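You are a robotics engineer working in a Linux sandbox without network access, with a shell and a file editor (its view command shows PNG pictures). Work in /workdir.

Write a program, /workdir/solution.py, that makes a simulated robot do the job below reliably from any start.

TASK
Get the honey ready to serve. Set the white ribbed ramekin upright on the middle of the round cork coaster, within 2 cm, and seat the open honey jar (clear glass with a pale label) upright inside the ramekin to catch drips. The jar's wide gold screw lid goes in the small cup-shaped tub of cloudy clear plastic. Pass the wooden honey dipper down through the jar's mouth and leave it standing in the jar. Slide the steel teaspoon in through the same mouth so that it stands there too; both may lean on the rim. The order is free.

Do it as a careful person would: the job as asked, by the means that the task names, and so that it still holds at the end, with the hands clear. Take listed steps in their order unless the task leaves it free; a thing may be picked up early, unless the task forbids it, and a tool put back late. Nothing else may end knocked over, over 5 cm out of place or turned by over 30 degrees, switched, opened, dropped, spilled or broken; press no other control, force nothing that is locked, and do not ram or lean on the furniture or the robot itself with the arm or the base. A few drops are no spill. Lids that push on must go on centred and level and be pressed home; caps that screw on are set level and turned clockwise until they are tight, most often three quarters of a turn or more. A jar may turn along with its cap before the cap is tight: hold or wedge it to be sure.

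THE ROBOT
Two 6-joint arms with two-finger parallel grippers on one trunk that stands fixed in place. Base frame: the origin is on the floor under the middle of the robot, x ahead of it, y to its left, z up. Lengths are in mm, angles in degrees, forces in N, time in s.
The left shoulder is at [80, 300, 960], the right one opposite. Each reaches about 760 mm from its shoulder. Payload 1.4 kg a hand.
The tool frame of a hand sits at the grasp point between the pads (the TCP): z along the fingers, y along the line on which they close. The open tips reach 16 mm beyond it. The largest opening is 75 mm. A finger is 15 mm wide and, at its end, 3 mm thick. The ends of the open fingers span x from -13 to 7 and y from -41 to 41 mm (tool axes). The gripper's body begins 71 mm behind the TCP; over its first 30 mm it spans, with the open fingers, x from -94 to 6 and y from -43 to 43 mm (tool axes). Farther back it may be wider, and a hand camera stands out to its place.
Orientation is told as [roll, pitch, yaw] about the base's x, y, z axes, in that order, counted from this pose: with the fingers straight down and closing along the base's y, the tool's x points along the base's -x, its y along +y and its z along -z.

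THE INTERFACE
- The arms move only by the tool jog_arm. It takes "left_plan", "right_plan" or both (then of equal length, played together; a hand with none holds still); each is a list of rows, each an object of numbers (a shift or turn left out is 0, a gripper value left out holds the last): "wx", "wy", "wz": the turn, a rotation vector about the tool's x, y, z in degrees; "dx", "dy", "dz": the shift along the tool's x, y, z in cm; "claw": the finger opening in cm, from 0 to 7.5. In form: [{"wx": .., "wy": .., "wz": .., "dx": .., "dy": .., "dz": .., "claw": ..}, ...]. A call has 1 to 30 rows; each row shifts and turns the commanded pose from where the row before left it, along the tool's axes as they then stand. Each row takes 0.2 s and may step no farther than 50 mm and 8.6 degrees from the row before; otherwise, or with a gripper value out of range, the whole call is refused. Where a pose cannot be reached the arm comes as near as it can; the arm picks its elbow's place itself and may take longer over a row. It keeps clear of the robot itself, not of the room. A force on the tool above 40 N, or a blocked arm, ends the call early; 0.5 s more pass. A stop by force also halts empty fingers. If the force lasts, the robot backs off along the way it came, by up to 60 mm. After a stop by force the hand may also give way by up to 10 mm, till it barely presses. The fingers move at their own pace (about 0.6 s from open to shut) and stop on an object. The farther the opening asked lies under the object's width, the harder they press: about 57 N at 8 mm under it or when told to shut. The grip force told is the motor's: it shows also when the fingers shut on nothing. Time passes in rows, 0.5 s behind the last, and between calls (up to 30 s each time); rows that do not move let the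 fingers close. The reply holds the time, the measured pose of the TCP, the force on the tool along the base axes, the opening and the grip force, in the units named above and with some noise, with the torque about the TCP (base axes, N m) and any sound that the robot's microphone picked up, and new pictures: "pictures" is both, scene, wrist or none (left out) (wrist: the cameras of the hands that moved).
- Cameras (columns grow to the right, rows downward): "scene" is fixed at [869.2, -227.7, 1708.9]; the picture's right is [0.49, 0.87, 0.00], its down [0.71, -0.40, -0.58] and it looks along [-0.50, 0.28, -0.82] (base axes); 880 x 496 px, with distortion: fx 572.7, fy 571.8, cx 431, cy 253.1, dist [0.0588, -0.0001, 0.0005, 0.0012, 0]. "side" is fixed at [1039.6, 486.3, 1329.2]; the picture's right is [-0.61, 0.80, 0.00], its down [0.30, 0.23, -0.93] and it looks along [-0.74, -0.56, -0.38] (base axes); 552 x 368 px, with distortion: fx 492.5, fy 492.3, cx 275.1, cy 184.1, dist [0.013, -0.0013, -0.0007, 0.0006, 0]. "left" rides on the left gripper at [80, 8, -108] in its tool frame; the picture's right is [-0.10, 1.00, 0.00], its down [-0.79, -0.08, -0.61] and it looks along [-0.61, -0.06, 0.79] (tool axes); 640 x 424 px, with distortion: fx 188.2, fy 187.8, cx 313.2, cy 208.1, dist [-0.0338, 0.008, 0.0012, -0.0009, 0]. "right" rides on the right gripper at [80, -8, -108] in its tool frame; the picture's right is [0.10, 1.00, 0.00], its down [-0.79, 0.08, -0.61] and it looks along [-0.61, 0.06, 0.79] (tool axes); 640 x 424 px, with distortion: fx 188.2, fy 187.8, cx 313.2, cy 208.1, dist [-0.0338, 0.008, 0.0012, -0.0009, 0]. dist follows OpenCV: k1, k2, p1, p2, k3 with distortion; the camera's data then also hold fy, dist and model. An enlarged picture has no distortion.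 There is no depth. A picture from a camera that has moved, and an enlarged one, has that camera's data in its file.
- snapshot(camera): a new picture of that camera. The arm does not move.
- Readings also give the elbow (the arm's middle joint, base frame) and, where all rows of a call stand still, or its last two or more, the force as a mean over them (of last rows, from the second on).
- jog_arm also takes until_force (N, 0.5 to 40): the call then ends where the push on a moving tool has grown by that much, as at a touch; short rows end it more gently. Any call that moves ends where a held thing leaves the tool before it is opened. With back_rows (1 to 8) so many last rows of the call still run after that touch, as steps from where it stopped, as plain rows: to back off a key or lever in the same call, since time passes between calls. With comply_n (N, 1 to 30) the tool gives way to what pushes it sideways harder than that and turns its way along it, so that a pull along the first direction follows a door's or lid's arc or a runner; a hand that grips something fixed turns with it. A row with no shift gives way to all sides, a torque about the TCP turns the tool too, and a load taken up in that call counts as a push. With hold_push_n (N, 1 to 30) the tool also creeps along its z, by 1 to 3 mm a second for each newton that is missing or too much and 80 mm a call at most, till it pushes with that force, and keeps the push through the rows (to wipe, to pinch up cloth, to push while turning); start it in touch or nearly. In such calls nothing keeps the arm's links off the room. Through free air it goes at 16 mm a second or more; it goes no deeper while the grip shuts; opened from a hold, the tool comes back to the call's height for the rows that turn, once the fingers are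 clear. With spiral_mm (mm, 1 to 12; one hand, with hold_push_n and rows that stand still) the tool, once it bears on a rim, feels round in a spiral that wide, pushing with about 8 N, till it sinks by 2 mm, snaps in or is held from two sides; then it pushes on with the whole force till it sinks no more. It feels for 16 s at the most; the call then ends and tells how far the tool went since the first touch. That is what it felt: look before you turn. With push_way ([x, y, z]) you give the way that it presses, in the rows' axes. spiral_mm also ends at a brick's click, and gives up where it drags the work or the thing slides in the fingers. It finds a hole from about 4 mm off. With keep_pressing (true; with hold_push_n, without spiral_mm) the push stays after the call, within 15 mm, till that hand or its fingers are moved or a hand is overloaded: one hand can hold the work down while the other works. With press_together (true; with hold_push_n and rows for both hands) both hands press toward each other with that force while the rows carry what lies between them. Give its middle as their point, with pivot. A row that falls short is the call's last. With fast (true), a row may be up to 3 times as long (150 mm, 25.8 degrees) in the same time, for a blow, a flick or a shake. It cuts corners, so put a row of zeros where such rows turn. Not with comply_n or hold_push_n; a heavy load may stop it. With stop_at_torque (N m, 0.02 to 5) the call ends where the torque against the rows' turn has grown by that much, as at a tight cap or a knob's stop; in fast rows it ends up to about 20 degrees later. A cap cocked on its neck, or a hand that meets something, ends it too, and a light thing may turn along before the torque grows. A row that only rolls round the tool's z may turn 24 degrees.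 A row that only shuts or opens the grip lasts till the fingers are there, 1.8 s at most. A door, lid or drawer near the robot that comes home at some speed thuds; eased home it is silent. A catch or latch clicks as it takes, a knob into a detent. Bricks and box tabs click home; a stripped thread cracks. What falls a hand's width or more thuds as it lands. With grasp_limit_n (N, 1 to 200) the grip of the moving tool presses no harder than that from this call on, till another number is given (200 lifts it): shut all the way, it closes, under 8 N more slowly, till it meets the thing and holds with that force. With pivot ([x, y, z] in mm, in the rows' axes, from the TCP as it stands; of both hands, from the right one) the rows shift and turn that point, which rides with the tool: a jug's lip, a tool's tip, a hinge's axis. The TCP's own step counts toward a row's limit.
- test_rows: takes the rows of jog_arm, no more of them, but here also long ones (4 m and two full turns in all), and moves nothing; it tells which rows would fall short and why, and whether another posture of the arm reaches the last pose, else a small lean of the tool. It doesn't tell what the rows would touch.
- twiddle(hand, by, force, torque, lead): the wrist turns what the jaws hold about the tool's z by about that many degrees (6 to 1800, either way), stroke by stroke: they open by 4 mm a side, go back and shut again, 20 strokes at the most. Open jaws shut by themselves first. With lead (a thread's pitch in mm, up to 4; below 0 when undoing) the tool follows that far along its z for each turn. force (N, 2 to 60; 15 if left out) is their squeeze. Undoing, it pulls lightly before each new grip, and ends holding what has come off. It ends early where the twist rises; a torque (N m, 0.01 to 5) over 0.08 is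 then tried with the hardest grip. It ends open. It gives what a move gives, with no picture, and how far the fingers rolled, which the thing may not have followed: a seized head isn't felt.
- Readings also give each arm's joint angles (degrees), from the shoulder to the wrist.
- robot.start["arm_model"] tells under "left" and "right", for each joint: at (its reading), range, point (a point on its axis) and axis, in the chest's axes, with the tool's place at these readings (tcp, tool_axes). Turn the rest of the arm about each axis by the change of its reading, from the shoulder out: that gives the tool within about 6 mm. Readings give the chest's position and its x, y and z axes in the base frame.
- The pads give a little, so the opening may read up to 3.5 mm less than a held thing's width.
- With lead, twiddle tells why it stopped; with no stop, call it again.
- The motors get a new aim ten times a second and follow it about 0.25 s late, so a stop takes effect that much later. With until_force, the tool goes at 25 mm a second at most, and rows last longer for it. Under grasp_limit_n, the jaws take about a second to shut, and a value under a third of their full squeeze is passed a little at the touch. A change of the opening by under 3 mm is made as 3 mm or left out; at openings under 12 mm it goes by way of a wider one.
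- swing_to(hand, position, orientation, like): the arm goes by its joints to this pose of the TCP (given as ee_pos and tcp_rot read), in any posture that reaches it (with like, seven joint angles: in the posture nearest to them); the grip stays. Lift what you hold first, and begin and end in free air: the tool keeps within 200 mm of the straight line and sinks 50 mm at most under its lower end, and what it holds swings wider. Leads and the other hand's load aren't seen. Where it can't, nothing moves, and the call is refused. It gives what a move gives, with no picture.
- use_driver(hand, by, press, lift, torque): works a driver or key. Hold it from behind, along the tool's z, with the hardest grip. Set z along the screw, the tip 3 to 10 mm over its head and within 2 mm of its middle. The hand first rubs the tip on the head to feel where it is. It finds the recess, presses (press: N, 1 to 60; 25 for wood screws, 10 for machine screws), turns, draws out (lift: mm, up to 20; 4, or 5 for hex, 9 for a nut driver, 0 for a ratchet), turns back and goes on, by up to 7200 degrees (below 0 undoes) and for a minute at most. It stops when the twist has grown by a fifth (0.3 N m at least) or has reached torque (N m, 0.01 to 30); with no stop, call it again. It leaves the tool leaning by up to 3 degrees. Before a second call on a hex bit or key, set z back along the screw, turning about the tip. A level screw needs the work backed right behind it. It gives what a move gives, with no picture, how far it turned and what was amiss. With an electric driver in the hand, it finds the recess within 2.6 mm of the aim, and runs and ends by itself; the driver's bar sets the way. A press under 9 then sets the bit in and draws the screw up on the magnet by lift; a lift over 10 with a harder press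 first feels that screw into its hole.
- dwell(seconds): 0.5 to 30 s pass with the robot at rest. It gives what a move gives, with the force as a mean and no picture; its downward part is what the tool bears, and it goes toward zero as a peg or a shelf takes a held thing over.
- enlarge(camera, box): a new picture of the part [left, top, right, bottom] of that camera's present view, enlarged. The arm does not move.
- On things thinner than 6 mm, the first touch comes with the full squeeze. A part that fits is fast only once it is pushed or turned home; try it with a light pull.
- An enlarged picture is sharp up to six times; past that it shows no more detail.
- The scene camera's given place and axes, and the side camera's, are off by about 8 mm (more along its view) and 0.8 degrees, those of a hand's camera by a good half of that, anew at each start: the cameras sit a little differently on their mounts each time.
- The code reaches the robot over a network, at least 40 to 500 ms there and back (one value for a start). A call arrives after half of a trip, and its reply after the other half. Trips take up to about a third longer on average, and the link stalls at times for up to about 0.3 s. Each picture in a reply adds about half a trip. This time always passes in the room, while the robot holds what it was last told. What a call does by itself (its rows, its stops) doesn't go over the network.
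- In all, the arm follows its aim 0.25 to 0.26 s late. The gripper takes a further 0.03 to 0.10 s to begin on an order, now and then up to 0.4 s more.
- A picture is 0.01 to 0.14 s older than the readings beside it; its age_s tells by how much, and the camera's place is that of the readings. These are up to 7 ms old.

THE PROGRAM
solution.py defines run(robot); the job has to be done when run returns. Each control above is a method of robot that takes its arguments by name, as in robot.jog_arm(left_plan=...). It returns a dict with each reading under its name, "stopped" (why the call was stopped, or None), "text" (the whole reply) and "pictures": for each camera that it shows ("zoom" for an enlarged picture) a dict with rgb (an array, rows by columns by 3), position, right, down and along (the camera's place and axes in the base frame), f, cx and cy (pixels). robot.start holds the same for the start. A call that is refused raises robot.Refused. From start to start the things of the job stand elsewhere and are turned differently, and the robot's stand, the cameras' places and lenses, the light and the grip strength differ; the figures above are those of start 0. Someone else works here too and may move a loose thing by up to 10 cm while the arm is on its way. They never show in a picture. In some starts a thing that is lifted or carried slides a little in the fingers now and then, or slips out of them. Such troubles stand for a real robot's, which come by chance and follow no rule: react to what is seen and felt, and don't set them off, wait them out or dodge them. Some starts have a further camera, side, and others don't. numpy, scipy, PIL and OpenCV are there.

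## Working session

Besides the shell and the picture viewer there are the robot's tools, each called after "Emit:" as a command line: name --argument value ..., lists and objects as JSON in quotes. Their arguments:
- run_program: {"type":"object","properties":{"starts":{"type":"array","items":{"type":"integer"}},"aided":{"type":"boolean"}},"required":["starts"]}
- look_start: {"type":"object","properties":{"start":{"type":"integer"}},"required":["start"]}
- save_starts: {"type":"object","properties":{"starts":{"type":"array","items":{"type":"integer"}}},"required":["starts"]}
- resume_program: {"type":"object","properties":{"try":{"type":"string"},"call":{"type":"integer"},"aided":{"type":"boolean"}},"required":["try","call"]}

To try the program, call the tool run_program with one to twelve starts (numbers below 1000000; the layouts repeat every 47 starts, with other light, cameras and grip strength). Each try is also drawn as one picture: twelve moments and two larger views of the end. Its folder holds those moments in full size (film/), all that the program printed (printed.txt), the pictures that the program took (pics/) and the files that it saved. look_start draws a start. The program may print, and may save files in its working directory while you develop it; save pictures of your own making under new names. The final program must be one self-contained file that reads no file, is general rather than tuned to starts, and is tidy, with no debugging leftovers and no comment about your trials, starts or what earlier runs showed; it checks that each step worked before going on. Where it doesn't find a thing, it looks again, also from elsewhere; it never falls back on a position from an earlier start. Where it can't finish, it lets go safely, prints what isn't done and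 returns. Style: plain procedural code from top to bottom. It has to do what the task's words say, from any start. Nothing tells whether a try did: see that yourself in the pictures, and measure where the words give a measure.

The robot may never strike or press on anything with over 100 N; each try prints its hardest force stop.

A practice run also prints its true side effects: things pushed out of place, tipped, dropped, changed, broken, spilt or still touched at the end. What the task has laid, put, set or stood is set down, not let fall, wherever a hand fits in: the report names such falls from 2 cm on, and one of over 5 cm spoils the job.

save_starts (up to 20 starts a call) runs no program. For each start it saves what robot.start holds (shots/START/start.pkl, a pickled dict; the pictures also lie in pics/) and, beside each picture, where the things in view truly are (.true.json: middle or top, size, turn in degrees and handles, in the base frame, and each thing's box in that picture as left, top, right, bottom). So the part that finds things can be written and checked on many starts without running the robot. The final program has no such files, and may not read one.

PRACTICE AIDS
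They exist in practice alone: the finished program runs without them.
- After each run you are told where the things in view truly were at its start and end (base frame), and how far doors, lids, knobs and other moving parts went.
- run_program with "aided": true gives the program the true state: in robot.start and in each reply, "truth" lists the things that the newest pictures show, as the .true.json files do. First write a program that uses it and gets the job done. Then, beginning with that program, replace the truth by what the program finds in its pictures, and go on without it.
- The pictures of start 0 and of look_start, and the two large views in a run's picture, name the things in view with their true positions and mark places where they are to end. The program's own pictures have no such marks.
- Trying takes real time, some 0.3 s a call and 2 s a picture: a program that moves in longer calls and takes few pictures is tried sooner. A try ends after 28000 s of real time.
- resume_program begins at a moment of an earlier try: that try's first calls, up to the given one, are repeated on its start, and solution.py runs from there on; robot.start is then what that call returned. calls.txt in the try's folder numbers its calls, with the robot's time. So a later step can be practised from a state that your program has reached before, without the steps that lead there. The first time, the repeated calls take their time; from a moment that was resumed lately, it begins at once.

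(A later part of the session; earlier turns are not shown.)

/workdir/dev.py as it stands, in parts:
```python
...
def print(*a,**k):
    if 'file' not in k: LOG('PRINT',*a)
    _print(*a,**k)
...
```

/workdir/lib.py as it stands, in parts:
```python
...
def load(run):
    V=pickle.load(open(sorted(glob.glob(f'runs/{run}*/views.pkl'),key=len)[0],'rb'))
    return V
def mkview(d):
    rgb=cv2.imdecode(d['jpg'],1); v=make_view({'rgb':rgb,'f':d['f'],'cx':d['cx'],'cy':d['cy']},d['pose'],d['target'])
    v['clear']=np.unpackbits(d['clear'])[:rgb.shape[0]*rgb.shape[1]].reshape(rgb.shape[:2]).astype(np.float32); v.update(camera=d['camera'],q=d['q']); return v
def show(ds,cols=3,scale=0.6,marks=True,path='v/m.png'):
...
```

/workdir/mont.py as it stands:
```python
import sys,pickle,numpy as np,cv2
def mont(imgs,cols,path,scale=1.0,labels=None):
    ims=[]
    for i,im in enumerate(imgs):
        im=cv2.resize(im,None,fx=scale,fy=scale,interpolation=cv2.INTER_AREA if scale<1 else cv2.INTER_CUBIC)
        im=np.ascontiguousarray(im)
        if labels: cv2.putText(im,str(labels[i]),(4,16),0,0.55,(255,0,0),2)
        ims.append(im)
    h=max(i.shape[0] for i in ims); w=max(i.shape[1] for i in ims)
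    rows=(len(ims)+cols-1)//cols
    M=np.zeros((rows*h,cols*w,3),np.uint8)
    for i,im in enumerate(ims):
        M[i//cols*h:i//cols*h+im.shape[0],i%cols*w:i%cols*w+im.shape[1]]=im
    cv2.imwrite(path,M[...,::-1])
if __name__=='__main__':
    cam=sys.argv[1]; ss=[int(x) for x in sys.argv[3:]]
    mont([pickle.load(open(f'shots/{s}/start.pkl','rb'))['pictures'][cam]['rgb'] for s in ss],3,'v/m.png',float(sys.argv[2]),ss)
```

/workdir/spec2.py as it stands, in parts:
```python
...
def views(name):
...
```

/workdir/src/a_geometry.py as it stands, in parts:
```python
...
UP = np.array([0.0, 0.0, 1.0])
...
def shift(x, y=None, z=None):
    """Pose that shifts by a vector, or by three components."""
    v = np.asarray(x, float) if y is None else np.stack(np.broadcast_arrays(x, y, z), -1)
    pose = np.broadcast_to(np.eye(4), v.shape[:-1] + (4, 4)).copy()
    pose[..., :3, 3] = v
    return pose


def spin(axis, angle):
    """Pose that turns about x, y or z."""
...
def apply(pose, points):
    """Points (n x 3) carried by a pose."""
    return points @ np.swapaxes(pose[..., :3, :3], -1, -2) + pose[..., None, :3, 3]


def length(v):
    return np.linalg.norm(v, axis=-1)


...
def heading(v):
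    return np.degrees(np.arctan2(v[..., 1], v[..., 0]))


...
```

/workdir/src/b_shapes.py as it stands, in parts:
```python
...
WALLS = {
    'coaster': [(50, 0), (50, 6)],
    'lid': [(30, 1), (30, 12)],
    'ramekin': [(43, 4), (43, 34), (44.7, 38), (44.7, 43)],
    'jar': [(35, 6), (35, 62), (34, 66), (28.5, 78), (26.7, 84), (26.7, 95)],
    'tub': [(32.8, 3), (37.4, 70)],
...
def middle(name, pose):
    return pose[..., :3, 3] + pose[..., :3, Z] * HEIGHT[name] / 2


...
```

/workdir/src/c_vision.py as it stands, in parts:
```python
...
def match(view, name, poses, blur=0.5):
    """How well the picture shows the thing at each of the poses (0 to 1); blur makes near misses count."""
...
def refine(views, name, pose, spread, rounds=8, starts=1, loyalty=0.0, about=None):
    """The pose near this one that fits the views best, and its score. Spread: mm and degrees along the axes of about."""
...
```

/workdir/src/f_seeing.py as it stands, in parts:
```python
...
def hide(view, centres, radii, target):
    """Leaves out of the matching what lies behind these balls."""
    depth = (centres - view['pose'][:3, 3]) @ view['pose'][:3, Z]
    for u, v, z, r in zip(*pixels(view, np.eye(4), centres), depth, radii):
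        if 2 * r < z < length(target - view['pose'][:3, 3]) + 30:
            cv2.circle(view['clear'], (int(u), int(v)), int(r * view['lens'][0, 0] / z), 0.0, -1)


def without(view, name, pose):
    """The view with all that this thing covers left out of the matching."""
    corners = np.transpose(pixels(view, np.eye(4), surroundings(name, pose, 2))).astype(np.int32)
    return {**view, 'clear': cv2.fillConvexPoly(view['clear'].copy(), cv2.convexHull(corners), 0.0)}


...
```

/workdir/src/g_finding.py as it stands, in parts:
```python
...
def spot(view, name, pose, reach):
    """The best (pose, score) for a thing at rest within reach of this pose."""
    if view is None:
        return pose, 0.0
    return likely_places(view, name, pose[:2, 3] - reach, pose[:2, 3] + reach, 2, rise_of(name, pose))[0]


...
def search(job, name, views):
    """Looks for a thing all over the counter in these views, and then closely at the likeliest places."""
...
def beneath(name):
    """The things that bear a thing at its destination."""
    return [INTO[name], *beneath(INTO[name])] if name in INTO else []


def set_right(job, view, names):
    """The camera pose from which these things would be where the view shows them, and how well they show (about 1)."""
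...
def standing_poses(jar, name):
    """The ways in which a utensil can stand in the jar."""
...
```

```bash
cd /workdir; python3 - <<'E'
from lib import *
ds=[]
for run,calls in (('026_start18',(268,273,288)),('025_start0',(312,)),('026_start21',(371,487,513,540)),('026_start13',(481,))):
    V=load(run); ds+=[d for d in V if d['call'] in calls]
V=load('026_start13'); ds+=[d for d in V if d['who']=='search' and d['call']>535][:3]
show(ds,4,0.55)
E
grep -h 'home spoon' runs/026_start*/log.txt | cut -c1-110; for s in 1 8 10 11 15 16 17 19; do echo $s $(grep -h 'home dipper True' runs/026_start$s/log.txt | awk '{print $6}' | tr '\n' ' '); done
```

```text
[218  255] home spoon False 0.03 relerr  true rel [-104.  415.  -55.] 0
[286  330] home spoon False 0.07 relerr  true rel [-104.  415.  -55.] 0
[388  457] home spoon False 0.15 relerr  true rel [-6. -1. 17.] 122
[397  457] home spoon False 0.15 relerr  true rel [-6. -1. 17.] 122
[185  238] home spoon False 0.06 relerr  true rel [-152.  306.  -55.] 0
[268  352] home spoon False 0.12 relerr  true rel [-152.  306.  -55.] 0
[491  644] home spoon True 0.2 relerr [-5.1  4.4  0.1] true rel [ -6. -16.  25.] 86
[186  184] home spoon False 0.05 relerr  true rel [-24. 274. -55.] 0
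[254  252] home spoon False 0.09 relerr  true rel [-24. 274. -55.] 0
[388  411] home spoon False 0.15 relerr  true rel [ 4.  0. 18.] 66
[397  411] home spoon False 0.14 relerr  true rel [ 4.  0. 18.] 66
[393  370] home spoon False 0.09 relerr  true rel [-205.  299.  -55.] 0
[460  438] home spoon True 0.16 relerr [ 207.2 -290.2   77. ] true rel [-205.  299.  -55.] 0
[547  550] home spoon True 0.16 relerr [ 154.2 -271.8   76.1] true rel [-152.  283.  -55.] 18
[208  209] home spoon False 0.04 relerr  true rel [-84. 294. -55.] 0
[308  323] home spoon False 0.13 relerr  true rel [-84. 294. -55.] 0
[419  440] home spoon True 0.18 relerr [-0.2 12.2  4.6] true rel [-6. -1. 18.] 121
[195  207] home spoon False 0.09 relerr  true rel [-160.  367.  -55.] 0
[263  283] home spoon False 0.12 relerr  true rel [-160.  367.  -55.] 0
[371  420] home spoon False 0.12 relerr  true rel [-4.  2. 18.] 65
[264  271] home spoon False 0.03 relerr  true rel [-129.  326.  -55.] 0
[331  342] home spoon False 0.09 relerr  true rel [-129.  326.  -55.] 0
[483  515] home spoon True 0.33 relerr [-0.6  1.1  1. ] true rel [20. -5. 26.] 91
[192  259] home spoon False 0.07 relerr  true rel [-31. 350. -55.] 0
[264  365] home spoon False 0.13 relerr  true rel [-31. 350. -55.] 0
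[308  419] home spoon False 0.13 relerr  true rel [-31. 350. -55.] 0
[189  189] home spoon False 0.1 relerr  true rel [ 11. 373. -55.] 0
[255  261] home spoon False 0.11 relerr  true rel [ 11. 373. -55.] 0
[473  495] home spoon False 0.15 relerr  true rel [-1.  4. 18.] 67
[482  495] home spoon True 0.15 relerr [1.1 7.7 4.5] true rel [-1.  4. 18.] 67
[194  208] home spoon False 0.08 relerr  true rel [  3. 318. -55.] 0
[354  380] home spoon False 0.09 relerr  true rel [  3. 318. -55.] 0
[437  505] home spoon False 0.01 relerr  true rel [-179.  217.  -55.] 0
[188  183] home spoon False 0.03 relerr  true rel [-108.  248.  -55.] 0
[260  259] home spoon False 0.12 relerr  true rel [-108.  248.  -55.] 0
[362  370] home spoon True 0.18 relerr [-3.8 -2.   4.5] true rel [-7. -3. 18.] 121
1 0.35 0.37 0.3
8 0.45 0.45 0.38
10 0.32 0.27 0.28 0.26 0.2 0.25
11 0.49 0.49 0.46 0.36
15 0.35 0.35 0.34
16 0.42 0.39 0.42 0.39
17 0.29 0.29 0.29 0.28 0.27
19 0.33 0.32 0.33 0.33 0.31 0.32 0.31
```

View /workdir/v/m.png

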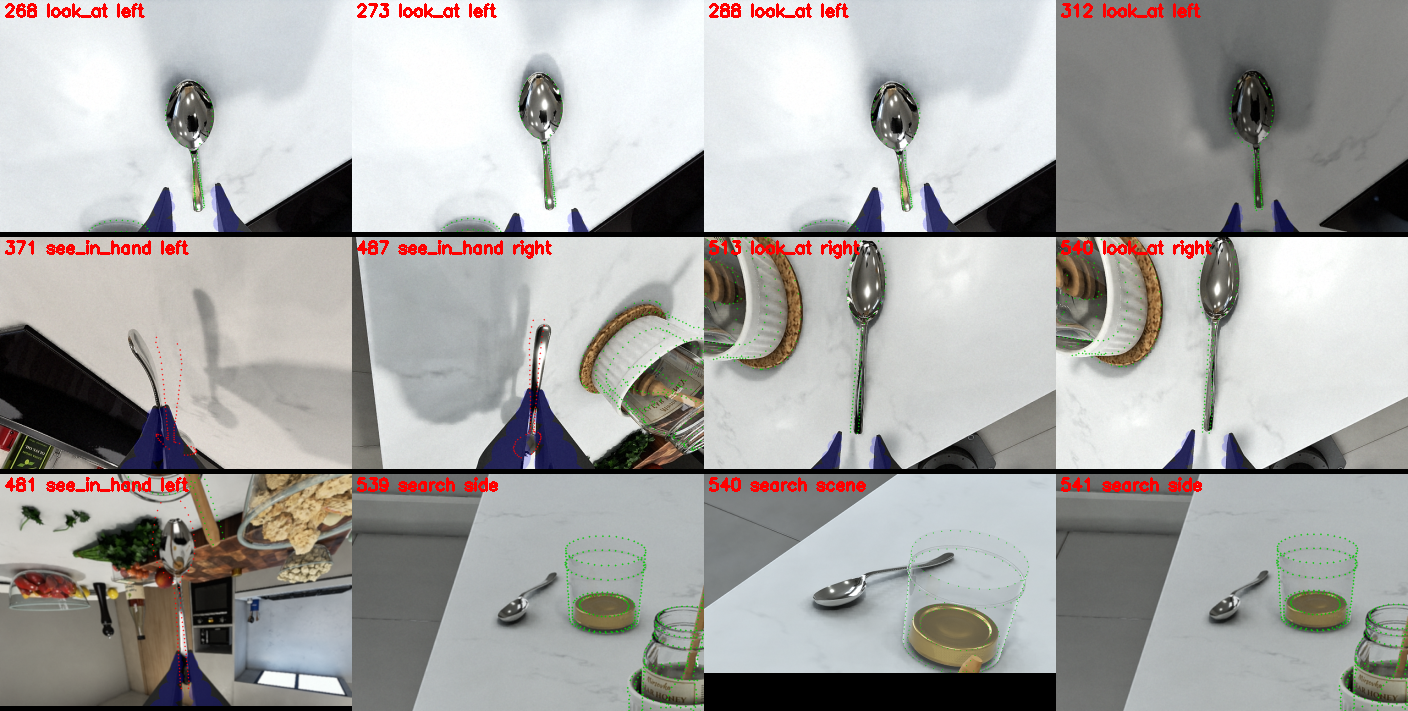

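```bash
cd /workdir; python3 - <<'E'
from lib import *
ds=[]
for s,c in ((1,388),(11,388),(16,371),(8,362),(10,491)):
    V=load(f'026_start{s}'); ds+=[d for d in V if c-3<=d['call']<=c]
show(ds,4,0.55,False)
E
```

```text
(no output)
```

View /workdir/v/m.png

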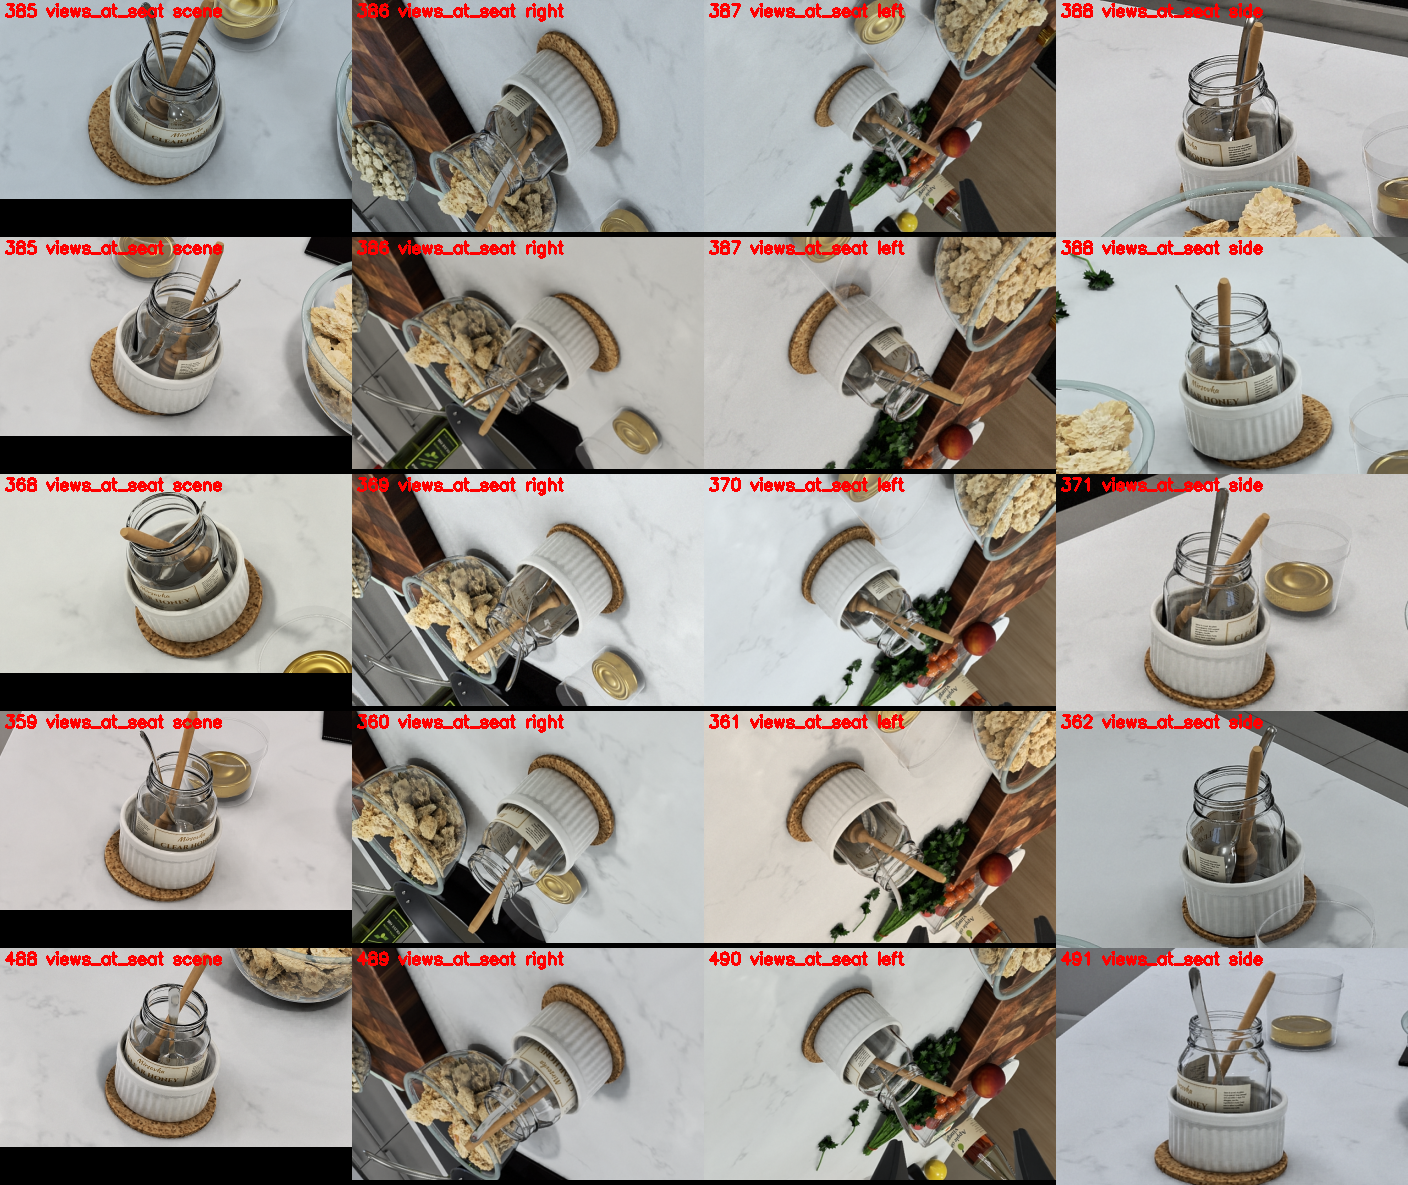

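```bash
cd /workdir; cat > t19.py <<'E'
from lib import *
out=[]
for run in sorted(glob.glob('runs/026_start*'))+['runs/025_start0']:
    V=pickle.load(open(run+'/views.pkl','rb')); groups=[]
    for d in V:
        if d['who']=='views_at_seat' and d['held'] is None:
            if d['camera']=='scene': groups.append([])
            if groups: groups[-1].append(d)
    seen={}
    for g in groups:
        d=g[0]
        if 'dipper' not in d['done'] or len(g)<4: continue
        tr=np.array(d['truth']['spoon']['centre'])-d['truth']['jar']['centre']
        seen[(length(tr[:2])<40,tuple(d['truth']['dipper']['centre']))]=g
    for (true,_),g in seen.items():
        d=g[0]; job=SimpleNamespace(places=d['places']); eyes=[]; views=[]
        for e in g:
            v=mkview(e); eye,s=set_right(job,v,beneath('spoon')); eyes.append(eye); views.append({**v,'pose':eye})
        jar=d['places']['jar']; poses=standing_poses(jar,'dipper'); dp=poses[sum(match(v,'dipper',poses,1.5) for v in views).argmax()]
        dp,ds=refine(views,'dipper',dp,[2,2,1,2,2,0],10,3,0.004)
        out.append(dict(run=run[5:],true=true,g=g,eyes=eyes,dp=dp))
pickle.dump(out,open('spoonset.pkl','wb')); print(len(out),sum(o['true'] for o in out))
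E
python3 t19.py
cat > t20.py <<'E'
from lib import *
S=pickle.load(open('spoonset.pkl','rb'))
def poses_for(jar):
    feet=[(0,0)]+[(r*np.cos(a),r*np.sin(a)) for r in (8,16,23,29) for a in np.arange(0,2*np.pi,8/r)]
    foot,side=np.array(feet)[:,None],np.radians(np.arange(0,360,8))[:,None]
    across=22*np.hstack([np.cos(side),np.sin(side)])-foot
    poses=shift(foot[...,0],foot[...,1],5)@spin(Z,heading(across))@spin(Y,180+np.degrees(np.arctan2(length(across),90)))
    poses=poses[...,None,:,:]@spin(Z,np.arange(0,360,45.0))
    return (jar@poses@spin(Y,3.5)@shift(4.2,0,-70)).reshape(-1,4,4)
res={}
for o in S:
    d=o['g'][0]; jar=d['places']['jar']; base=[{**mkview(e),'pose':eye} for e,eye in zip(o['g'],o['eyes'])]
    tr=np.array(d['truth']['spoon']['centre'])-d['truth']['jar']['centre']
    line=[]
    for mode in ('d','d+body','d+jar','d+jar,nocol'):
        vs=[]
        for v in base:
            v={**v,'clear':v['clear'].copy()}
            z=np.arange(-70,70,3.0); hide(v,apply(o['dp'],z[:,None]*UP),np.interp(z,*np.array(WALLS['dipper']).T[::-1])+2,jar[:3,3]+UP*-200)
            if 'jar' in mode: v=without(v,'jar',jar)
            if 'body' in mode: v=without(v,'ramekin',d['places']['ramekin'])
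            if 'nocol' in mode: v['steel']=np.maximum(v['steel'],0.8)
            vs.append(v)
        P=poses_for(jar); sp=P[sum(match(v,'spoon',P,1.5) for v in vs).argmax()]
        sp=refine(vs,'spoon',sp,[2,2,1,2,2,8],10,3,0.004)[0]; e=np.array([match(v,'spoon',sp) for v in vs])
        res.setdefault(mode,[]).append((o['true'],e.mean(),np.sort(e)[-2]))
        if o['true']: line.append(f"{e.mean():.2f}/{length(sp[:3,3]-middle('jar',jar)-tr):.0f}")
    if o['true']: print(o['run'],*line)
for m,r in res.items():
    r=np.array(r,float); t=r[:,0]>0
    print(m,'mean true',np.sort(r[t,1]).round(2),'false',np.sort(r[~t,1])[-6:].round(2),'2nd',np.sort(r[t,2])[:4].round(2),np.sort(r[~t,2])[-4:].round(2))
E
time python3 t20.py
```

```text
22 9
026_start1 0.29/4 0.41/6 0.13/7 0.19/5
026_start10 0.23/9 0.34/2 0.19/7 0.22/2
026_start11 0.33/3 0.37/3 0.14/6 0.19/8
026_start15 0.25/14 0.29/15 0.17/14 0.18/8
026_start16 0.38/5 0.35/3 0.17/3 0.18/3
026_start17 0.46/1 0.46/3 0.33/8 0.33/2
026_start19 0.36/9 0.35/3 0.14/4 0.15/8
026_start8 0.23/12 0.32/2 0.17/11 0.18/11
025_start0 0.28/4 0.39/1 0.23/1 0.25/1
d mean true [0.23 0.23 0.25 0.28 0.29 0.33 0.36 0.38 0.46] false [0.21 0.21 0.22 0.22 0.23 0.24] 2nd [0.23 0.26 0.29 0.31] [0.22 0.23 0.28 0.32]
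d+body mean true [0.29 0.32 0.34 0.35 0.35 0.37 0.39 0.41 0.46] false [0.17 0.17 0.18 0.19 0.19 0.22] 2nd [0.28 0.38 0.43 0.45] [0.27 0.29 0.3  0.33]
d+jar mean true [0.13 0.14 0.14 0.17 0.17 0.17 0.19 0.23 0.33] false [0.09 0.09 0.1  0.11 0.11 0.13] 2nd [0.12 0.18 0.18 0.2 ] [0.05 0.12 0.13 0.16]
d+jar,nocol mean true [0.15 0.18 0.18 0.18 0.19 0.19 0.22 0.25 0.33] false [0.1  0.11 0.12 0.13 0.14 0.14] 2nd [0.18 0.2  0.2  0.23] [0.14 0.15 0.16 0.16]
real	0m55.040s
user	0m58.775s
sys	0m1.711s
```

```bash
cd /workdir; cat > t21.py <<'E'
from lib import *
import re
rows={}
for run in sorted(glob.glob('runs/026_start*')):
    V=pickle.load(open(run+'/views.pkl','rb')); L={int(m[0]):(m[1],m[2]) for m in re.findall(r'\[ *(\d+) +\d+\] look_at (?:left|right) (\w+) \w+?([\d.]+) moved [\d]',open(run+'/log.txt').read())}
    for i,d in enumerate(V):
        if d['call'] in L and d['who']=='look_at':
            n=L[d['call']][0]; v=mkview(d)
            p,s=spot(v,n,d['places'][n],40); s0=match(v,n,p)
            about=shift(middle(n,p)-v['pose'][:3,3])@v['pose']
            f,s1=refine([v],n,p,[1.5,1.5,8,0,0,0],10,2,0,about)
            g,s2=refine([v],n,f,[1.5,1.5,4,2,2,2],12,2,0.002,about)
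            eye=v['pose'][:3,3]; r=length(middle(n,p)-eye); el=np.degrees(np.arcsin((eye[2]-middle(n,p)[2])/r))
            rows.setdefault(n,[]).append(f"{run[14:]:>2} {d['camera'][0]} r{r:.0f} el{el:.0f} sc {s:.2f} {s0:.2f} {s1:.2f} {s2:.2f} drange {length(middle(n,f)-eye)-r:5.1f} {length(middle(n,g)-eye)-r:5.1f} dz {(f-p)[2,3]:5.1f}")
for n,r in rows.items():
    print(n); print('\n'.join(r[:22]))
E
python3 t21.py
```

```text
lid
 1 l r185 el24 sc 0.76 0.76 0.78 0.80 drange   2.5   4.8 dz  -1.1
10 l r195 el27 sc 0.81 0.81 0.81 0.82 drange   0.6   1.5 dz  -0.3
11 l r197 el28 sc 0.67 0.67 0.69 0.69 drange   3.0   4.4 dz  -1.6
13 l r195 el25 sc 0.78 0.78 0.78 0.79 drange   1.7   2.8 dz  -0.9
15 l r177 el24 sc 0.68 0.68 0.70 0.72 drange   3.6   6.3 dz  -1.5
16 l r188 el22 sc 0.71 0.71 0.74 0.76 drange   3.4   5.4 dz  -1.4
17 l r192 el29 sc 0.76 0.76 0.76 0.77 drange   0.9   1.8 dz  -0.5
18 l r190 el25 sc 0.72 0.72 0.73 0.75 drange   2.4   5.1 dz  -1.0
19 l r201 el24 sc 0.66 0.66 0.75 0.76 drange   7.6   9.1 dz  -3.5
21 l r194 el23 sc 0.66 0.66 0.67 0.71 drange   2.4   4.4 dz  -0.9
26 l r187 el26 sc 0.62 0.62 0.69 0.71 drange  -5.4  -2.7 dz   2.6
 8 l r187 el27 sc 0.55 0.55 0.73 0.73 drange  20.7  21.4 dz  -9.3
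ramekin
 1 r r190 el17 sc 0.65 0.65 0.71 0.81 drange  -2.5  -1.0 dz   3.0
10 r r201 el23 sc 0.72 0.72 0.78 0.82 drange  -1.6  -0.5 dz   2.6
11 l r191 el16 sc 0.60 0.60 0.74 0.75 drange  -3.3  -3.2 dz   3.6
13 r r173 el27 sc 0.38 0.38 0.55 0.85 drange  29.4  30.8 dz -13.9
13 r r198 el24 sc 0.46 0.46 0.77 0.84 drange  14.9  15.0 dz  -7.0
15 r r194 el16 sc 0.62 0.62 0.64 0.72 drange  -1.8  -0.1 dz   0.9
16 r r198 el20 sc 0.65 0.65 0.80 0.81 drange   3.9   3.2 dz  -1.9
17 r r189 el16 sc 0.74 0.74 0.76 0.78 drange  -1.1  -1.6 dz   0.4
17 r r189 el16 sc 0.73 0.73 0.74 0.77 drange   0.3   0.3 dz  -0.3
18 r r187 el23 sc 0.72 0.72 0.75 0.77 drange  -3.7  -2.8 dz   1.6
19 r r185 el24 sc 0.61 0.61 0.75 0.80 drange   7.8   5.6 dz  -3.2
21 r r192 el17 sc 0.67 0.67 0.69 0.78 drange  -1.1   0.9 dz   1.8
26 r r184 el18 sc 0.62 0.62 0.71 0.76 drange  -2.9  -3.0 dz   3.7
26 l r197 el16 sc 0.56 0.56 0.58 0.61 drange   8.0   8.4 dz  -1.9
26 l r183 el17 sc 0.52 0.52 0.61 0.64 drange  14.8  14.5 dz  -5.5
26 l r202 el15 sc 0.57 0.57 0.64 0.66 drange   2.4   2.6 dz  -1.3
26 l r185 el18 sc 0.50 0.50 0.57 0.60 drange  11.8  11.0 dz  -6.5
26 l r200 el15 sc 0.54 0.54 0.58 0.60 drange  -6.6  -5.8 dz   1.0
26 l r180 el17 sc 0.49 0.49 0.62 0.62 drange  14.8  14.8 dz  -4.4
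26 r r179 el18 sc 0.82 0.82 0.83 0.85 drange   0.8   0.5 dz  -0.4
26 l r180 el17 sc 0.67 0.67 0.70 0.84 drange  -6.2  -7.3 dz   2.5
26 l r186 el16 sc 0.69 0.69 0.69 0.82 drange  -0.4  -2.8 dz   0.2
jar
 1 r r196 el25 sc 0.48 0.48 0.49 0.49 drange  -1.1  -0.5 dz   0.5
10 r r203 el24 sc 0.55 0.55 0.56 0.57 drange  -1.0  -1.2 dz   0.7
11 l r201 el22 sc 0.45 0.45 0.49 0.49 drange  -2.9  -1.1 dz   1.3
13 r r216 el23 sc 0.59 0.59 0.60 0.62 drange   0.9   1.5 dz  -0.6
13 r r203 el24 sc 0.59 0.59 0.60 0.60 drange   1.3   1.7 dz  -0.7
15 l r190 el26 sc 0.48 0.48 0.61 0.63 drange  -9.4 -10.1 dz   4.2
15 l r179 el28 sc 0.45 0.45 0.62 0.63 drange  -4.1  -4.4 dz   3.1
16 r r201 el23 sc 0.41 0.41 0.47 0.48 drange   5.4   3.2 dz  -2.4
17 l r198 el24 sc 0.51 0.51 0.60 0.61 drange  -6.9  -7.4 dz   3.8
18 r r194 el24 sc 0.54 0.54 0.58 0.62 drange  -4.7  -5.8 dz   3.0
19 r r186 el26 sc 0.31 0.31 0.49 0.58 drange   3.8   3.6 dz  -2.5
21 r r200 el24 sc 0.52 0.52 0.53 0.54 drange  -2.0  -2.5 dz   0.7
26 l r196 el23 sc 0.51 0.51 0.56 0.65 drange  -5.1  -7.7 dz   3.7
 8 l r201 el24 sc 0.53 0.53 0.54 0.52 drange  -1.5  -0.6 dz   0.5
dipper
 1 r r168 el72 sc 0.73 0.73 0.73 0.74 drange   1.9  -0.9 dz  -1.9
10 r r182 el81 sc 0.90 0.90 0.91 0.93 drange   2.1   2.1 dz  -2.1
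11 r r164 el72 sc 0.75 0.75 0.75 0.75 drange   0.7  -2.7 dz  -0.8
13 r r183 el68 sc 0.67 0.67 0.69 0.73 drange  -5.3  -4.6 dz   5.3
13 r r178 el70 sc 0.69 0.69 0.72 0.75 drange  -6.9  -5.4 dz   6.1
15 r r209 el50 sc 0.83 0.83 0.83 0.83 drange  -1.1  -2.2 dz   0.9
15 r r165 el70 sc 0.93 0.93 0.93 0.93 drange  -0.5  -0.6 dz   0.6
16 r r174 el70 sc 0.76 0.76 0.76 0.76 drange   0.8   0.6 dz  -0.8
17 r r167 el69 sc 0.86 0.86 0.86 0.87 drange   3.1   3.2 dz  -3.1
18 r r171 el79 sc 0.86 0.86 0.86 0.88 drange  -0.8  -2.0 dz   0.8
19 r r168 el77 sc 0.81 0.81 0.81 0.83 drange  -0.8  -2.4 dz   0.8
21 r r188 el59 sc 0.77 0.77 0.77 0.79 drange  -0.8  -2.0 dz   0.7
21 r r170 el69 sc 0.74 0.74 0.74 0.75 drange   0.5  -0.5 dz  -0.5
26 r r217 el27 sc 0.85 0.85 0.85 0.85 drange   0.1   0.5 dz  -0.1
 8 r r190 el82 sc 0.89 0.89 0.89 0.89 drange  -1.0  -1.5 dz   1.0
 8 r r186 el84 sc 0.84 0.84 0.85 0.86 drange  -2.0  -2.5 dz   2.0
spoon
 1 l r226 el21 sc 0.75 0.75 0.76 0.78 drange   8.8   7.1 dz  -2.9
 1 r r187 el83 sc 0.85 0.85 0.86 0.88 drange   3.8   4.0 dz  -3.8
10 l r176 el80 sc 0.80 0.80 0.81 0.82 drange   1.5   1.6 dz  -1.5
10 l r176 el79 sc 0.81 0.81 0.81 0.84 drange   1.2   3.4 dz  -1.2
11 l r202 el32 sc 0.78 0.88 0.89 0.90 drange   2.6   2.0 dz  -1.6
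11 r r177 el82 sc 0.82 0.82 0.82 0.82 drange   0.1   0.0 dz  -0.1
11 r r178 el82 sc 0.81 0.81 0.81 0.88 drange  -0.1   0.0 dz   0.1
13 l r187 el87 sc 0.74 0.79 0.81 0.83 drange   2.7   2.4 dz  -2.7
13 l r186 el85 sc 0.71 0.78 0.78 0.85 drange  -1.5   0.5 dz   1.5
15 l r183 el54 sc 0.83 0.83 0.85 0.86 drange   2.6   0.6 dz  -2.5
15 l r169 el83 sc 0.81 0.81 0.81 0.88 drange   3.4   2.1 dz  -3.3
16 l r220 el37 sc 0.68 0.75 0.75 0.75 drange   4.0   7.2 dz  -2.0
16 r r188 el84 sc 0.80 0.83 0.84 0.87 drange   2.0   1.7 dz  -2.0
17 l r185 el46 sc 0.84 0.84 0.85 0.87 drange   3.9   5.5 dz  -2.5
17 l r220 el37 sc 0.81 0.81 0.83 0.84 drange   6.1   6.5 dz  -3.2
17 r r180 el84 sc 0.83 0.83 0.84 0.86 drange   2.4   4.4 dz  -2.4
17 r r170 el78 sc 0.73 0.73 0.81 0.83 drange  17.0  16.5 dz -17.1
19 l r244 el19 sc 0.63 0.71 0.72 0.73 drange   4.6   3.1 dz  -1.2
19 r r173 el85 sc 0.82 0.82 0.83 0.82 drange   3.0   3.1 dz  -3.0
19 r r174 el85 sc 0.70 0.70 0.72 0.75 drange   5.9   6.4 dz  -5.8
19 r r167 el78 sc 0.77 0.77 0.79 0.84 drange   6.6   4.6 dz  -6.7
19 r r167 el79 sc 0.67 0.67 0.72 0.74 drange  12.7  12.1 dz -12.5
```

```bash
cd /workdir; cat > gs.py <<'E'
import re,sys,glob,numpy as np
for run in sorted(glob.glob(f'runs/{sys.argv[1]}_start*')):
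    L=open(run+'/log.txt').read().split('\n')
    for i,l in enumerate(L):
        m=re.search(r'PLAN (%s) (\w+) cost ([\d.]+) tilt ([\d.]+) held \[(.*?)\] stop (.*)'%sys.argv[2],l)
        if m:
            out=[]
            for k in L[i+1:]:
                if 'PLAN' in k: break
                a=re.search(r'fingers 0 -> ([\d.]+)',k); b=re.search(r'touch \d+ at ([-\d.]+)',k); c=re.search(r'in_hand ([\d.]+) change \[(.*?)\].*tilt ([\d.]+) (\d+)',k); d=re.search(r'PRINT (.*)',k)
                if a: out.append('W'+a[1])
                if b: out.append('t%.0f'%float(b[1]))
                if c and len([o for o in out if o[0]=='r'])<2: out.append('r'+','.join('%.0f'%float(x) for x in c[2].split()[3:])+'/'+c[1][:3])
                if d: out.append('!'+d[1][18:44])
            print(run[14:].rjust(3),m[2][0],'c%.0f'%float(m[3]),'tilt%.0f'%float(m[4]),[round(float(x)) for x in m[5].split()],'-' if m[6]=='None' else 'stop',*out)
E
python3 gs.py 026 spoon;  python3 gs.py 026 dipper
```

```text
  1 l c20 tilt40 [-6, 0, -53] stop t-1 W8.0 r0,0,0/0.4 t5
  1 r c6 tilt13 [-8, -2, -47] - t-0 W7.5 r0,-0,0/0.7 r0,-1,2/0.6 t-1 !n is not at the jar.
 10 l c7 tilt8 [-8, 2, -45] - t1 W7.8 r0,-1,-0/0.9 r0,1,1/0.7 t21 t3 !spoon cannot be brought to t1
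 10 l c6 tilt8 [-8, 2, -45] - t1 W2.0 r0,0,0/0.4 r0,0,0/0.3 t22 t-0
 11 l c17 tilt31 [-9, 0, 14] stop t2 W4.6 r0,0,0/0.5 t5
 11 r c5 tilt13 [-8, 2, -47] - t0 W0.0 !fingers missed the spoon.
 11 r c6 tilt13 [-8, 2, -47] - t1 W7.4 r1,-2,-11/0.7 r0,0,-5/0.8 t-2 !n is not at the jar.
 13 l c3 tilt10 [-8, 0, -47] - t-1 W7.8 r2,5,0/0.8 r-1,18,-2/0.6 !spoon cannot be brought to t1
 13 l c3 tilt10 [-8, 0, -47] - t-1 W8.0 r0,-2,-2/0.6 !left arm stopped: stopped 
 15 l c14 tilt13 [-10, 0, 13] stop t1 W4.8 r7,11,-5/0.6 t3
 15 l c5 tilt13 [-8, 2, -47] - t0 W7.8 r2,2,-4/0.8 r-0,-2,-4/0.6 t1
 16 l c12 tilt20 [-8, 0, -49] stop t0 W7.8 r1,0,-0/0.4 t5
 16 r c3 tilt13 [-8, -2, -47] - t2 W1.2 r0,0,0/0.5 r0,0,0/0.4 t-1 !spoon cannot be brought to !: the right arm stopped: s !n is not at the jar.
 17 l c11 tilt20 [-8, 0, -49] stop !spoon has moved.
 17 l c11 tilt20 [-8, 0, -49] stop t1 W8.1 r1,8,-3/0.6 t6
 17 r c3 tilt13 [-8, -2, -47] - t2 W0.9 !fingers missed the spoon.
 17 r c5 tilt8 [-8, -2, -45] - t2 W8.1 r0,2,12/0.7 r-1,-1,3/0.6 t-0
 18 l c15 tilt21 [-10, 0, 13] stop !spoon is no longer where i
 18 l c15 tilt21 [-10, 0, 13] stop !spoon is no longer where i !n is not at the jar.
 19 l c16 tilt40 [-6, 0, -53] stop t1 W7.6 r0,0,0/0.4 t8
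 19 r c3 tilt13 [-8, -2, -47] - t-1 W0.0 !fingers missed the spoon.
 19 r c3 tilt13 [-8, -2, -47] - t-0 W2.2 r-7,37,-7/0.7 !spoon cannot be brought to t0
 19 r c4 tilt8 [-8, -2, -45] - t0 W2.2 r1,-20,-1/0.6 !spoon cannot be brought to t1
 19 r c6 tilt8 [-8, -2, -45] - t1 W2.2 r1,15,-12/0.4 r0,0,0/0.4 t5
 21 l c37 tilt46 [-7, 2, -20] stop t2 W1.8 r0,0,0/0.3 t8
 21 r c12 tilt20 [-8, 0, -49] - t2 W8.1 r-2,2,1/0.8 !spoon cannot be brought to t1
 21 r c19 tilt34 [-8, -2, -19] stop t2 W2.1 r0,0,0/0.4 t2
 21 r c21 tilt26 [-9, -3, -16] stop t2 W6.0 r37,-71,9/0.7 t3
 21 r c9 tilt19 [-8, -3, -47] - t1 W0.7 !fingers missed the spoon.
 21 r c10 tilt19 [-8, -3, -47] - t1 W0.0 !fingers missed the spoon.
 21 r c10 tilt19 [-8, -3, -47] - t3 W0.0 !fingers missed the spoon. !n is not at the jar.
  8 l c12 tilt10 [-8, 0, -47] stop t2 W8.1 r-1,0,5/0.5 t3
  8 l c6 tilt20 [-8, 0, -49] - t1 W7.8 r0,-0,3/0.8 r-1,-1,-0/0.6 t3
  1 r c2 tilt10 [-11, -2, -43] - t-1 W7.5 r0,1,-0/0.7 r0,0,0/0.4 t1
 10 r c1 tilt10 [-11, -2, -43] - !dipper is no longer where 
 10 r c1 tilt9 [-11, -2, -45] - t1 W7.6 r-0,2,-4/0.7 r-0,1,0/0.5 t-1
 11 r c2 tilt10 [-11, -2, -43] - t1 W7.4 r-1,2,-0/0.8 r1,-1,-0/0.6 t-3
 13 r c1 tilt10 [-11, -2, -43] - t4 W7.6 r-1,1,-2/0.7 r0,0,0/0.5 t-2
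 15 r c6 tilt9 [-11, 2, -45] stop t2 W7.6 r0,0,0/0.6 t1
 15 r c2 tilt10 [-11, 2, -43] - t1 W7.6 r-1,-0,0/0.6 r0,0,0/0.5 t0
 16 r c1 tilt10 [-11, -2, -43] - t2 W7.5 r-0,-2,-2/0.6 r0,3,1/0.6 t-2
 17 r c4 tilt10 [-11, 2, -43] - t1 W7.4 r0,1,0/0.8 r0,-1,0/0.4 t-4
 18 r c2 tilt9 [-11, 2, -45] - t-1 W7.5 r-1,1,0/0.5 r1,-1,0/0.4 t-2
 19 r c1 tilt9 [-11, 2, -45] - t-0 W7.6 r-0,2,1/0.5 r0,0,0/0.5 t5
 21 r c18 tilt25 [-7, -3, 6] stop t2 W6.2 r18,-32,1/0.8 t3
 21 r c4 tilt17 [-10, -3, -43] - !dipper is no longer where 
 21 r c4 tilt17 [-10, -3, -43] - t1 W7.1 r0,-0,0/0.7 r-0,1,1/0.6 t23 t0
 26 r c15 tilt33 [-10, 0, -50] stop t-1 W7.7 r0,0,0/0.5 t2 !is not at the ramekin. !er is not at the jar. !n is not at the jar.
  8 r c5 tilt16 [-11, -2, -47] - t3 W7.2 r1,2,-3/0.6 r0,0,0/0.5 t-1
```

```bash
cd /workdir; for s in 1 11 17; do echo == $s; awk '/PLAN ramekin/{f=1} /PLAN dipper/{f=0} f' runs/026_start$s/log.txt | grep -v 'look_at s\|seat\|home lid\|false\|dipper\|spoon\|fingers [37]' | cut -c1-175 | tail -32; done
```

```text
== 1
[105  138]  line_up 7.57 score 0.81 pre [-2.3  4.5  6.7] relerr [-0.7  1.5 -1.2] tilt 6.4 5
[108  144]  settle 3 miss [-0.7  1.5 -0.1] trim [-1.2 -1.7 -1.6]
[111  144]  line_up 5.23 score 0.7 pre [ 4.6 -0.6  4.1] relerr [ 1.5 -1.9 -1. ] tilt 2.03 2
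[114  152]  settle 3 miss [-0.8 -0.7  1.5] trim [-0.  -1.2 -1.6]
[117  152]  line_up 3.22 score 0.79 pre [-4.3 -0.2  0.5] relerr [-1.4  1.2  0.2] tilt 2.45 1
[123  165]  settle 6 miss [-0.8  1.3 -1.9] trim [-2.5 -3.3 -2.9]
[126  165]  line_up 2.99 score 0.74 pre [1.6 0.6 1.9] relerr [ 1.2 -3.1  4.7] tilt 1.64 1
[132  175]  settle 6 miss [ 0.7 -0.2 -1.5] trim [-0.3 -1.2 -1.1]
[139  185]  touch 7 at 0.3 miss [-2.4 -0.2 -0.3] F [-0.8 -0.5 -2.1]
[139  185]    steps [[1.6 -0.4 14.8] [0.6 0.1 11.2] [0.1 1.2 7.0]]
[143  190]  settle 2 miss [-3.6 -0.  -5. ] trim [-0.2 -0.5 -0.7]
[152  195] home ramekin True 0.7 relerr [ 1.2 -0.7 -0. ] true rel [ 9.  4. 26.] 0
[156  195] home jar False 0.2 relerr  true rel [-207.   41.   19.] 0
[156  195] PLAN jar right cost 4.1 tilt 72.0 held [ 0.   0.  89.7] stop None
[160  206]  settle 2 miss [ 0.8 -0.7  0.2] trim [ 0.3 -0.5 -0.4]
[161  206] look_at right jar jar0.48 moved 1.76 err [-7.   2.2  0. ]
[162  210]  settle 1 miss [-3.1 -1.2 -3.8] trim [ 0.3 -0.5 -0.4]
[163  211]  settle 1 miss [-1.7 -0.6 -1.1] trim [ 0.3 -0.5 -0.4]
[165  213]  settle 2 miss [-1.3  0.4  0.4] trim [ 0.1 -0.5 -0.4]
[166  215]  fingers 0 -> 51.7 33.1
[169  218]  settle 3 miss [-1.1 -0.6 -0.5] trim [-0.8 -1.3 -1.2]
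[169  218]  way_in tip [0. 0. 8.] axis [  0.   0. 100.] way [  0.   0. 100.]
[171  224]  settle 1 miss [ 0.4  1.5 -3.8] trim [-0.8 -1.3 -1.2]
[176  229]  settle 5 miss [0.  0.4 2. ] trim [-0.8 -1.3 -1.5]
[179  229]  line_up 4.0 score 0.6 pre [0.3 1.6 5. ] relerr [0.2 0.1 1.5] tilt 0.48 0
[181  232]  settle 2 miss [-0.7 -0.6 -3.5] trim [-0.4 -1.1 -1.4]
[184  232]  line_up 1.65 score 0.6 pre [0.6 0.4 0.5] relerr [-0.3 -0.5  1.9] tilt 0.9 0
[185  234]  settle 1 miss [-0.2  0.5  1.6] trim [-0.4 -1.1 -1.4]
[196  245]  touch 11 at 1.99 miss [-5.6 -1.6 -2. ] F [7.3 1.6 1. ]
[196  245]    steps [[1.9 0.1 44.3] [0.8 -0.1 35.4] [0.3 0.2 31.6] [1.0 0.4 26.7] [0.2 -0.5 23.9] [0.5 -0.3 18.8] [-0.8 -0.7 17.1]]
[200  250]  settle 2 miss [-2.4  0.4 -5. ] trim [-0.4  0.1 -1.6]
[208  255] home jar True 0.62 relerr [-0.1 -0.3 -0. ] true rel [ 3.  0. 33.] 0
== 11
[ 93  104] look_at left ramekin ram0.60 moved 2.83 err [ 2.4 -2.9 -0. ]
[ 94  105]  settle 1 miss [ 1.8 -0.6  3.3] trim [ 0.3  0.1 -0. ]
[ 95  106]  settle 1 miss [ 1.2 -0.3  2.3] trim [ 0.3  0.1 -0. ]
[ 96  108]  fingers 0 -> 9.1 51.2
[100  111]  settle 4 miss [ 0.8 -0.6  5.5] trim [-1.1 -1.5 -1.2]
[100  111]  way_in tip [0. 0. 6.] axis [  0.   0. 100.] way [  0.   0. 100.]
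[102  117]  settle 1 miss [ 0.2 -1.1  0.5] trim [-1.1 -1.5 -1.2]
[103  118]  settle 1 miss [-0.4 -1.1 -2.9] trim [-1.1 -1.5 -1.2]
[106  118]  line_up 2.51 score 0.68 pre [ 1.4 -2.  -0.1] relerr [ 0.4 -0.2 -1.1] tilt 2.07 2
[109  122]  settle 3 miss [-0.9 -0.1 -2. ] trim [-0.3 -1.3 -1.4]
[115  127]  touch 6 at 1.92 miss [-5.   2.4 -1.9] F [ 1.9 -1.6  1.1]
[115  127]    steps [[-0.4 -0.1 23.6] [-0.1 -0.3 17.5] [-0.1 0.4 14.9] [0.4 0.3 8.7]]
[119  131]  settle 2 miss [-2.   1.8 -5.5] trim [-0.4 -0.1 -0.5]
[128  137] home ramekin True 0.72 relerr [-0.3 -0.1  0. ] true rel [14. -3. 26.] 0
[132  137] home jar False 0.09 relerr  true rel [-139.    3.   19.] 0
[132  137] PLAN jar left cost 0.31 tilt 64.0 held [ 0.   0.  91.4] stop None
[135  147]  settle 1 miss [ 1.1 -1.5  3.4] trim [0. 0. 0.]
[136  147] look_at left jar jar0.46 moved 2.63 err [ 3.7 -4.  -0. ]
[137  149]  settle 1 miss [-0.3 -1.2  0.6] trim [0. 0. 0.]
[139  150]  settle 2 miss [-1.1 -0.  -0.2] trim [-0.1 -0.3 -0.1]
[140  152]  settle 1 miss [ 0.3 -0.  -0.7] trim [-0.1 -0.3 -0.1]
[141  153]  fingers 0 -> 52.3 39.3
[144  156]  settle 3 miss [1.6 0.2 1.8] trim [-0.7 -1.4 -1.1]
[144  156]  way_in tip [0. 0. 8.] axis [  0.   0. 100.] way [  0.   0. 100.]
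[146  161]  settle 1 miss [ 2.   1.3 -2.3] trim [-0.7 -1.4 -1.1]
[149  163]  settle 3 miss [ 1.8 -0.3  1.4] trim [-0.4 -1.4 -1.5]
[152  163]  line_up 1.49 score 0.56 pre [2.6 1.  0.6] relerr [0.9 1.  0.5] tilt 0.63 0
[153  165]  settle 1 miss [ 0.6 -0.3 -1.6] trim [-0.4 -1.4 -1.5]
[164  175]  touch 11 at 0.9 miss [-6.2  3.6 -0.9] F [ 6.7 -3.1  1.5]
[164  175]    steps [[1.0 -0.8 56.0] [-0.1 -1.2 47.2] [0.5 0.1 36.9] [-0.3 -0.3 28.9] [0.4 -0.4 24.5] [-1.2 0.3 22.8] [-0.2 -0.1 17.7] [-1.5 0.5 15.6]]
[168  179]  settle 2 miss [-2.8  0.7 -8.3] trim [-0.4 -0.  -0.9]
[176  184] home jar True 0.58 relerr [-0.4  0.9  0. ] true rel [ 3.  0. 33.] 0
== 17
[168  187]  settle 2 miss [2.7 2.  4.2] trim [-0.7 -1.2 -0.6]
[168  187]  way_in tip [0. 0. 6.] axis [  0.   0. 100.] way [  0.   0. 100.]
[171  194]  settle 2 miss [0.1 1.6 1.8] trim [-0.3 -1.4 -1.1]
[174  197]  settle 3 miss [ 0.  -0.1  2. ] trim [-0.9 -1.5 -1. ]
[177  197]  line_up 6.78 score 0.75 pre [-3.9  2.2  7. ] relerr [-1.8  2.2  1.4] tilt 4.46 3
[179  200]  settle 2 miss [-0.6 -0.5 -2.5] trim [-0.5 -1.3 -1. ]
[182  200]  line_up 2.57 score 0.77 pre [-0.4 -0.4  1.5] relerr [-1.2  1.7  1.5] tilt 0.52 2
[183  202]  settle 1 miss [-0.3 -1.  -1.8] trim [-0.5 -1.3 -1. ]
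[189  208]  touch 6 at 2.05 miss [-1.6 -0.8 -2.1] F [9.  4.8 0.7]
[189  208]    steps [[0.3 -0.3 16.4] [0.8 -0.2 13.1] [-0.2 -0.2 10.7] [-1.7 -1.2 9.0]]
[193  213]  settle 2 miss [-1.8 -1.5 -4.8] trim [-0.5 -0.3 -0.2]
[202  218] home ramekin True 0.73 relerr [-0.5  0.4 -0. ] true rel [ 5. -2. 26.] 0
[206  218] home jar False 0.12 relerr  true rel [-140.  -58.   19.] 0
[206  218] PLAN jar left cost 0.04 tilt 60.0 held [ 0.   0.  92.2] stop None
[210  230]  settle 2 miss [-1.9 -0.6 -1.6] trim [ 0.1 -0.3 -0.3]
[211  230] look_at left jar jar0.51 moved 6.06 err [-3.7  0.1 -0. ]
[212  232]  settle 1 miss [-0.6  2.  -1. ] trim [ 0.1 -0.3 -0.3]
[213  233]  settle 1 miss [ 1.8 -0.2  2.7] trim [ 0.1 -0.3 -0.3]
[215  235]  settle 2 miss [-0.2  1.1  0.1] trim [ 0.  -0.3 -0.2]
[216  236]  fingers 0 -> 52.1 40.4
[218  238]  settle 2 miss [ 0.6 -0.7  3.6] trim [-0.7 -1.2 -0.7]
[218  238]  way_in tip [0. 0. 8.] axis [  0.   0. 100.] way [  0.   0. 100.]
[220  244]  settle 1 miss [ 2.8 -1.3 -0.5] trim [-0.7 -1.2 -0.7]
[223  247]  settle 3 miss [-0.   0.   0.9] trim [-0.3 -1.3 -1.4]
[226  247]  line_up 5.82 score 0.47 pre [4.3 1.8 1.1] relerr [-0.3 -1.8  0.6] tilt 0.24 1
[227  249]  settle 1 miss [ 0.5 -0.8 -1.1] trim [-0.3 -1.3 -1.4]
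[230  249]  line_up 0.53 score 0.5 pre [-0.3 -2.2  0.1] relerr [-0.2 -1.8  0.5] tilt 0.9 1
[231  251]  settle 1 miss [-0.7  0.3 -3.7] trim [-0.3 -1.3 -1.4]
[242  262]  touch 11 at 0.42 miss [-5.3  3.1 -0.4] F [ 5.7 -3.8  1.9]
[242  262]    steps [[0.5 -0.7 50.6] [-0.3 0.0 45.8] [-0.2 0.4 36.3] [-0.6 0.4 31.5] [-0.0 1.0 26.2] [-0.0 0.2 21.0] [-0.3 -0.5 16.3]]
[246  267]  settle 2 miss [-3.5  0.1 -8.1] trim [-0.4  0.1 -0.9]
[254  271] home jar True 0.59 relerr [ 0.7 -1.7 -0. ] true rel [ 3.  1. 33.] 0
```

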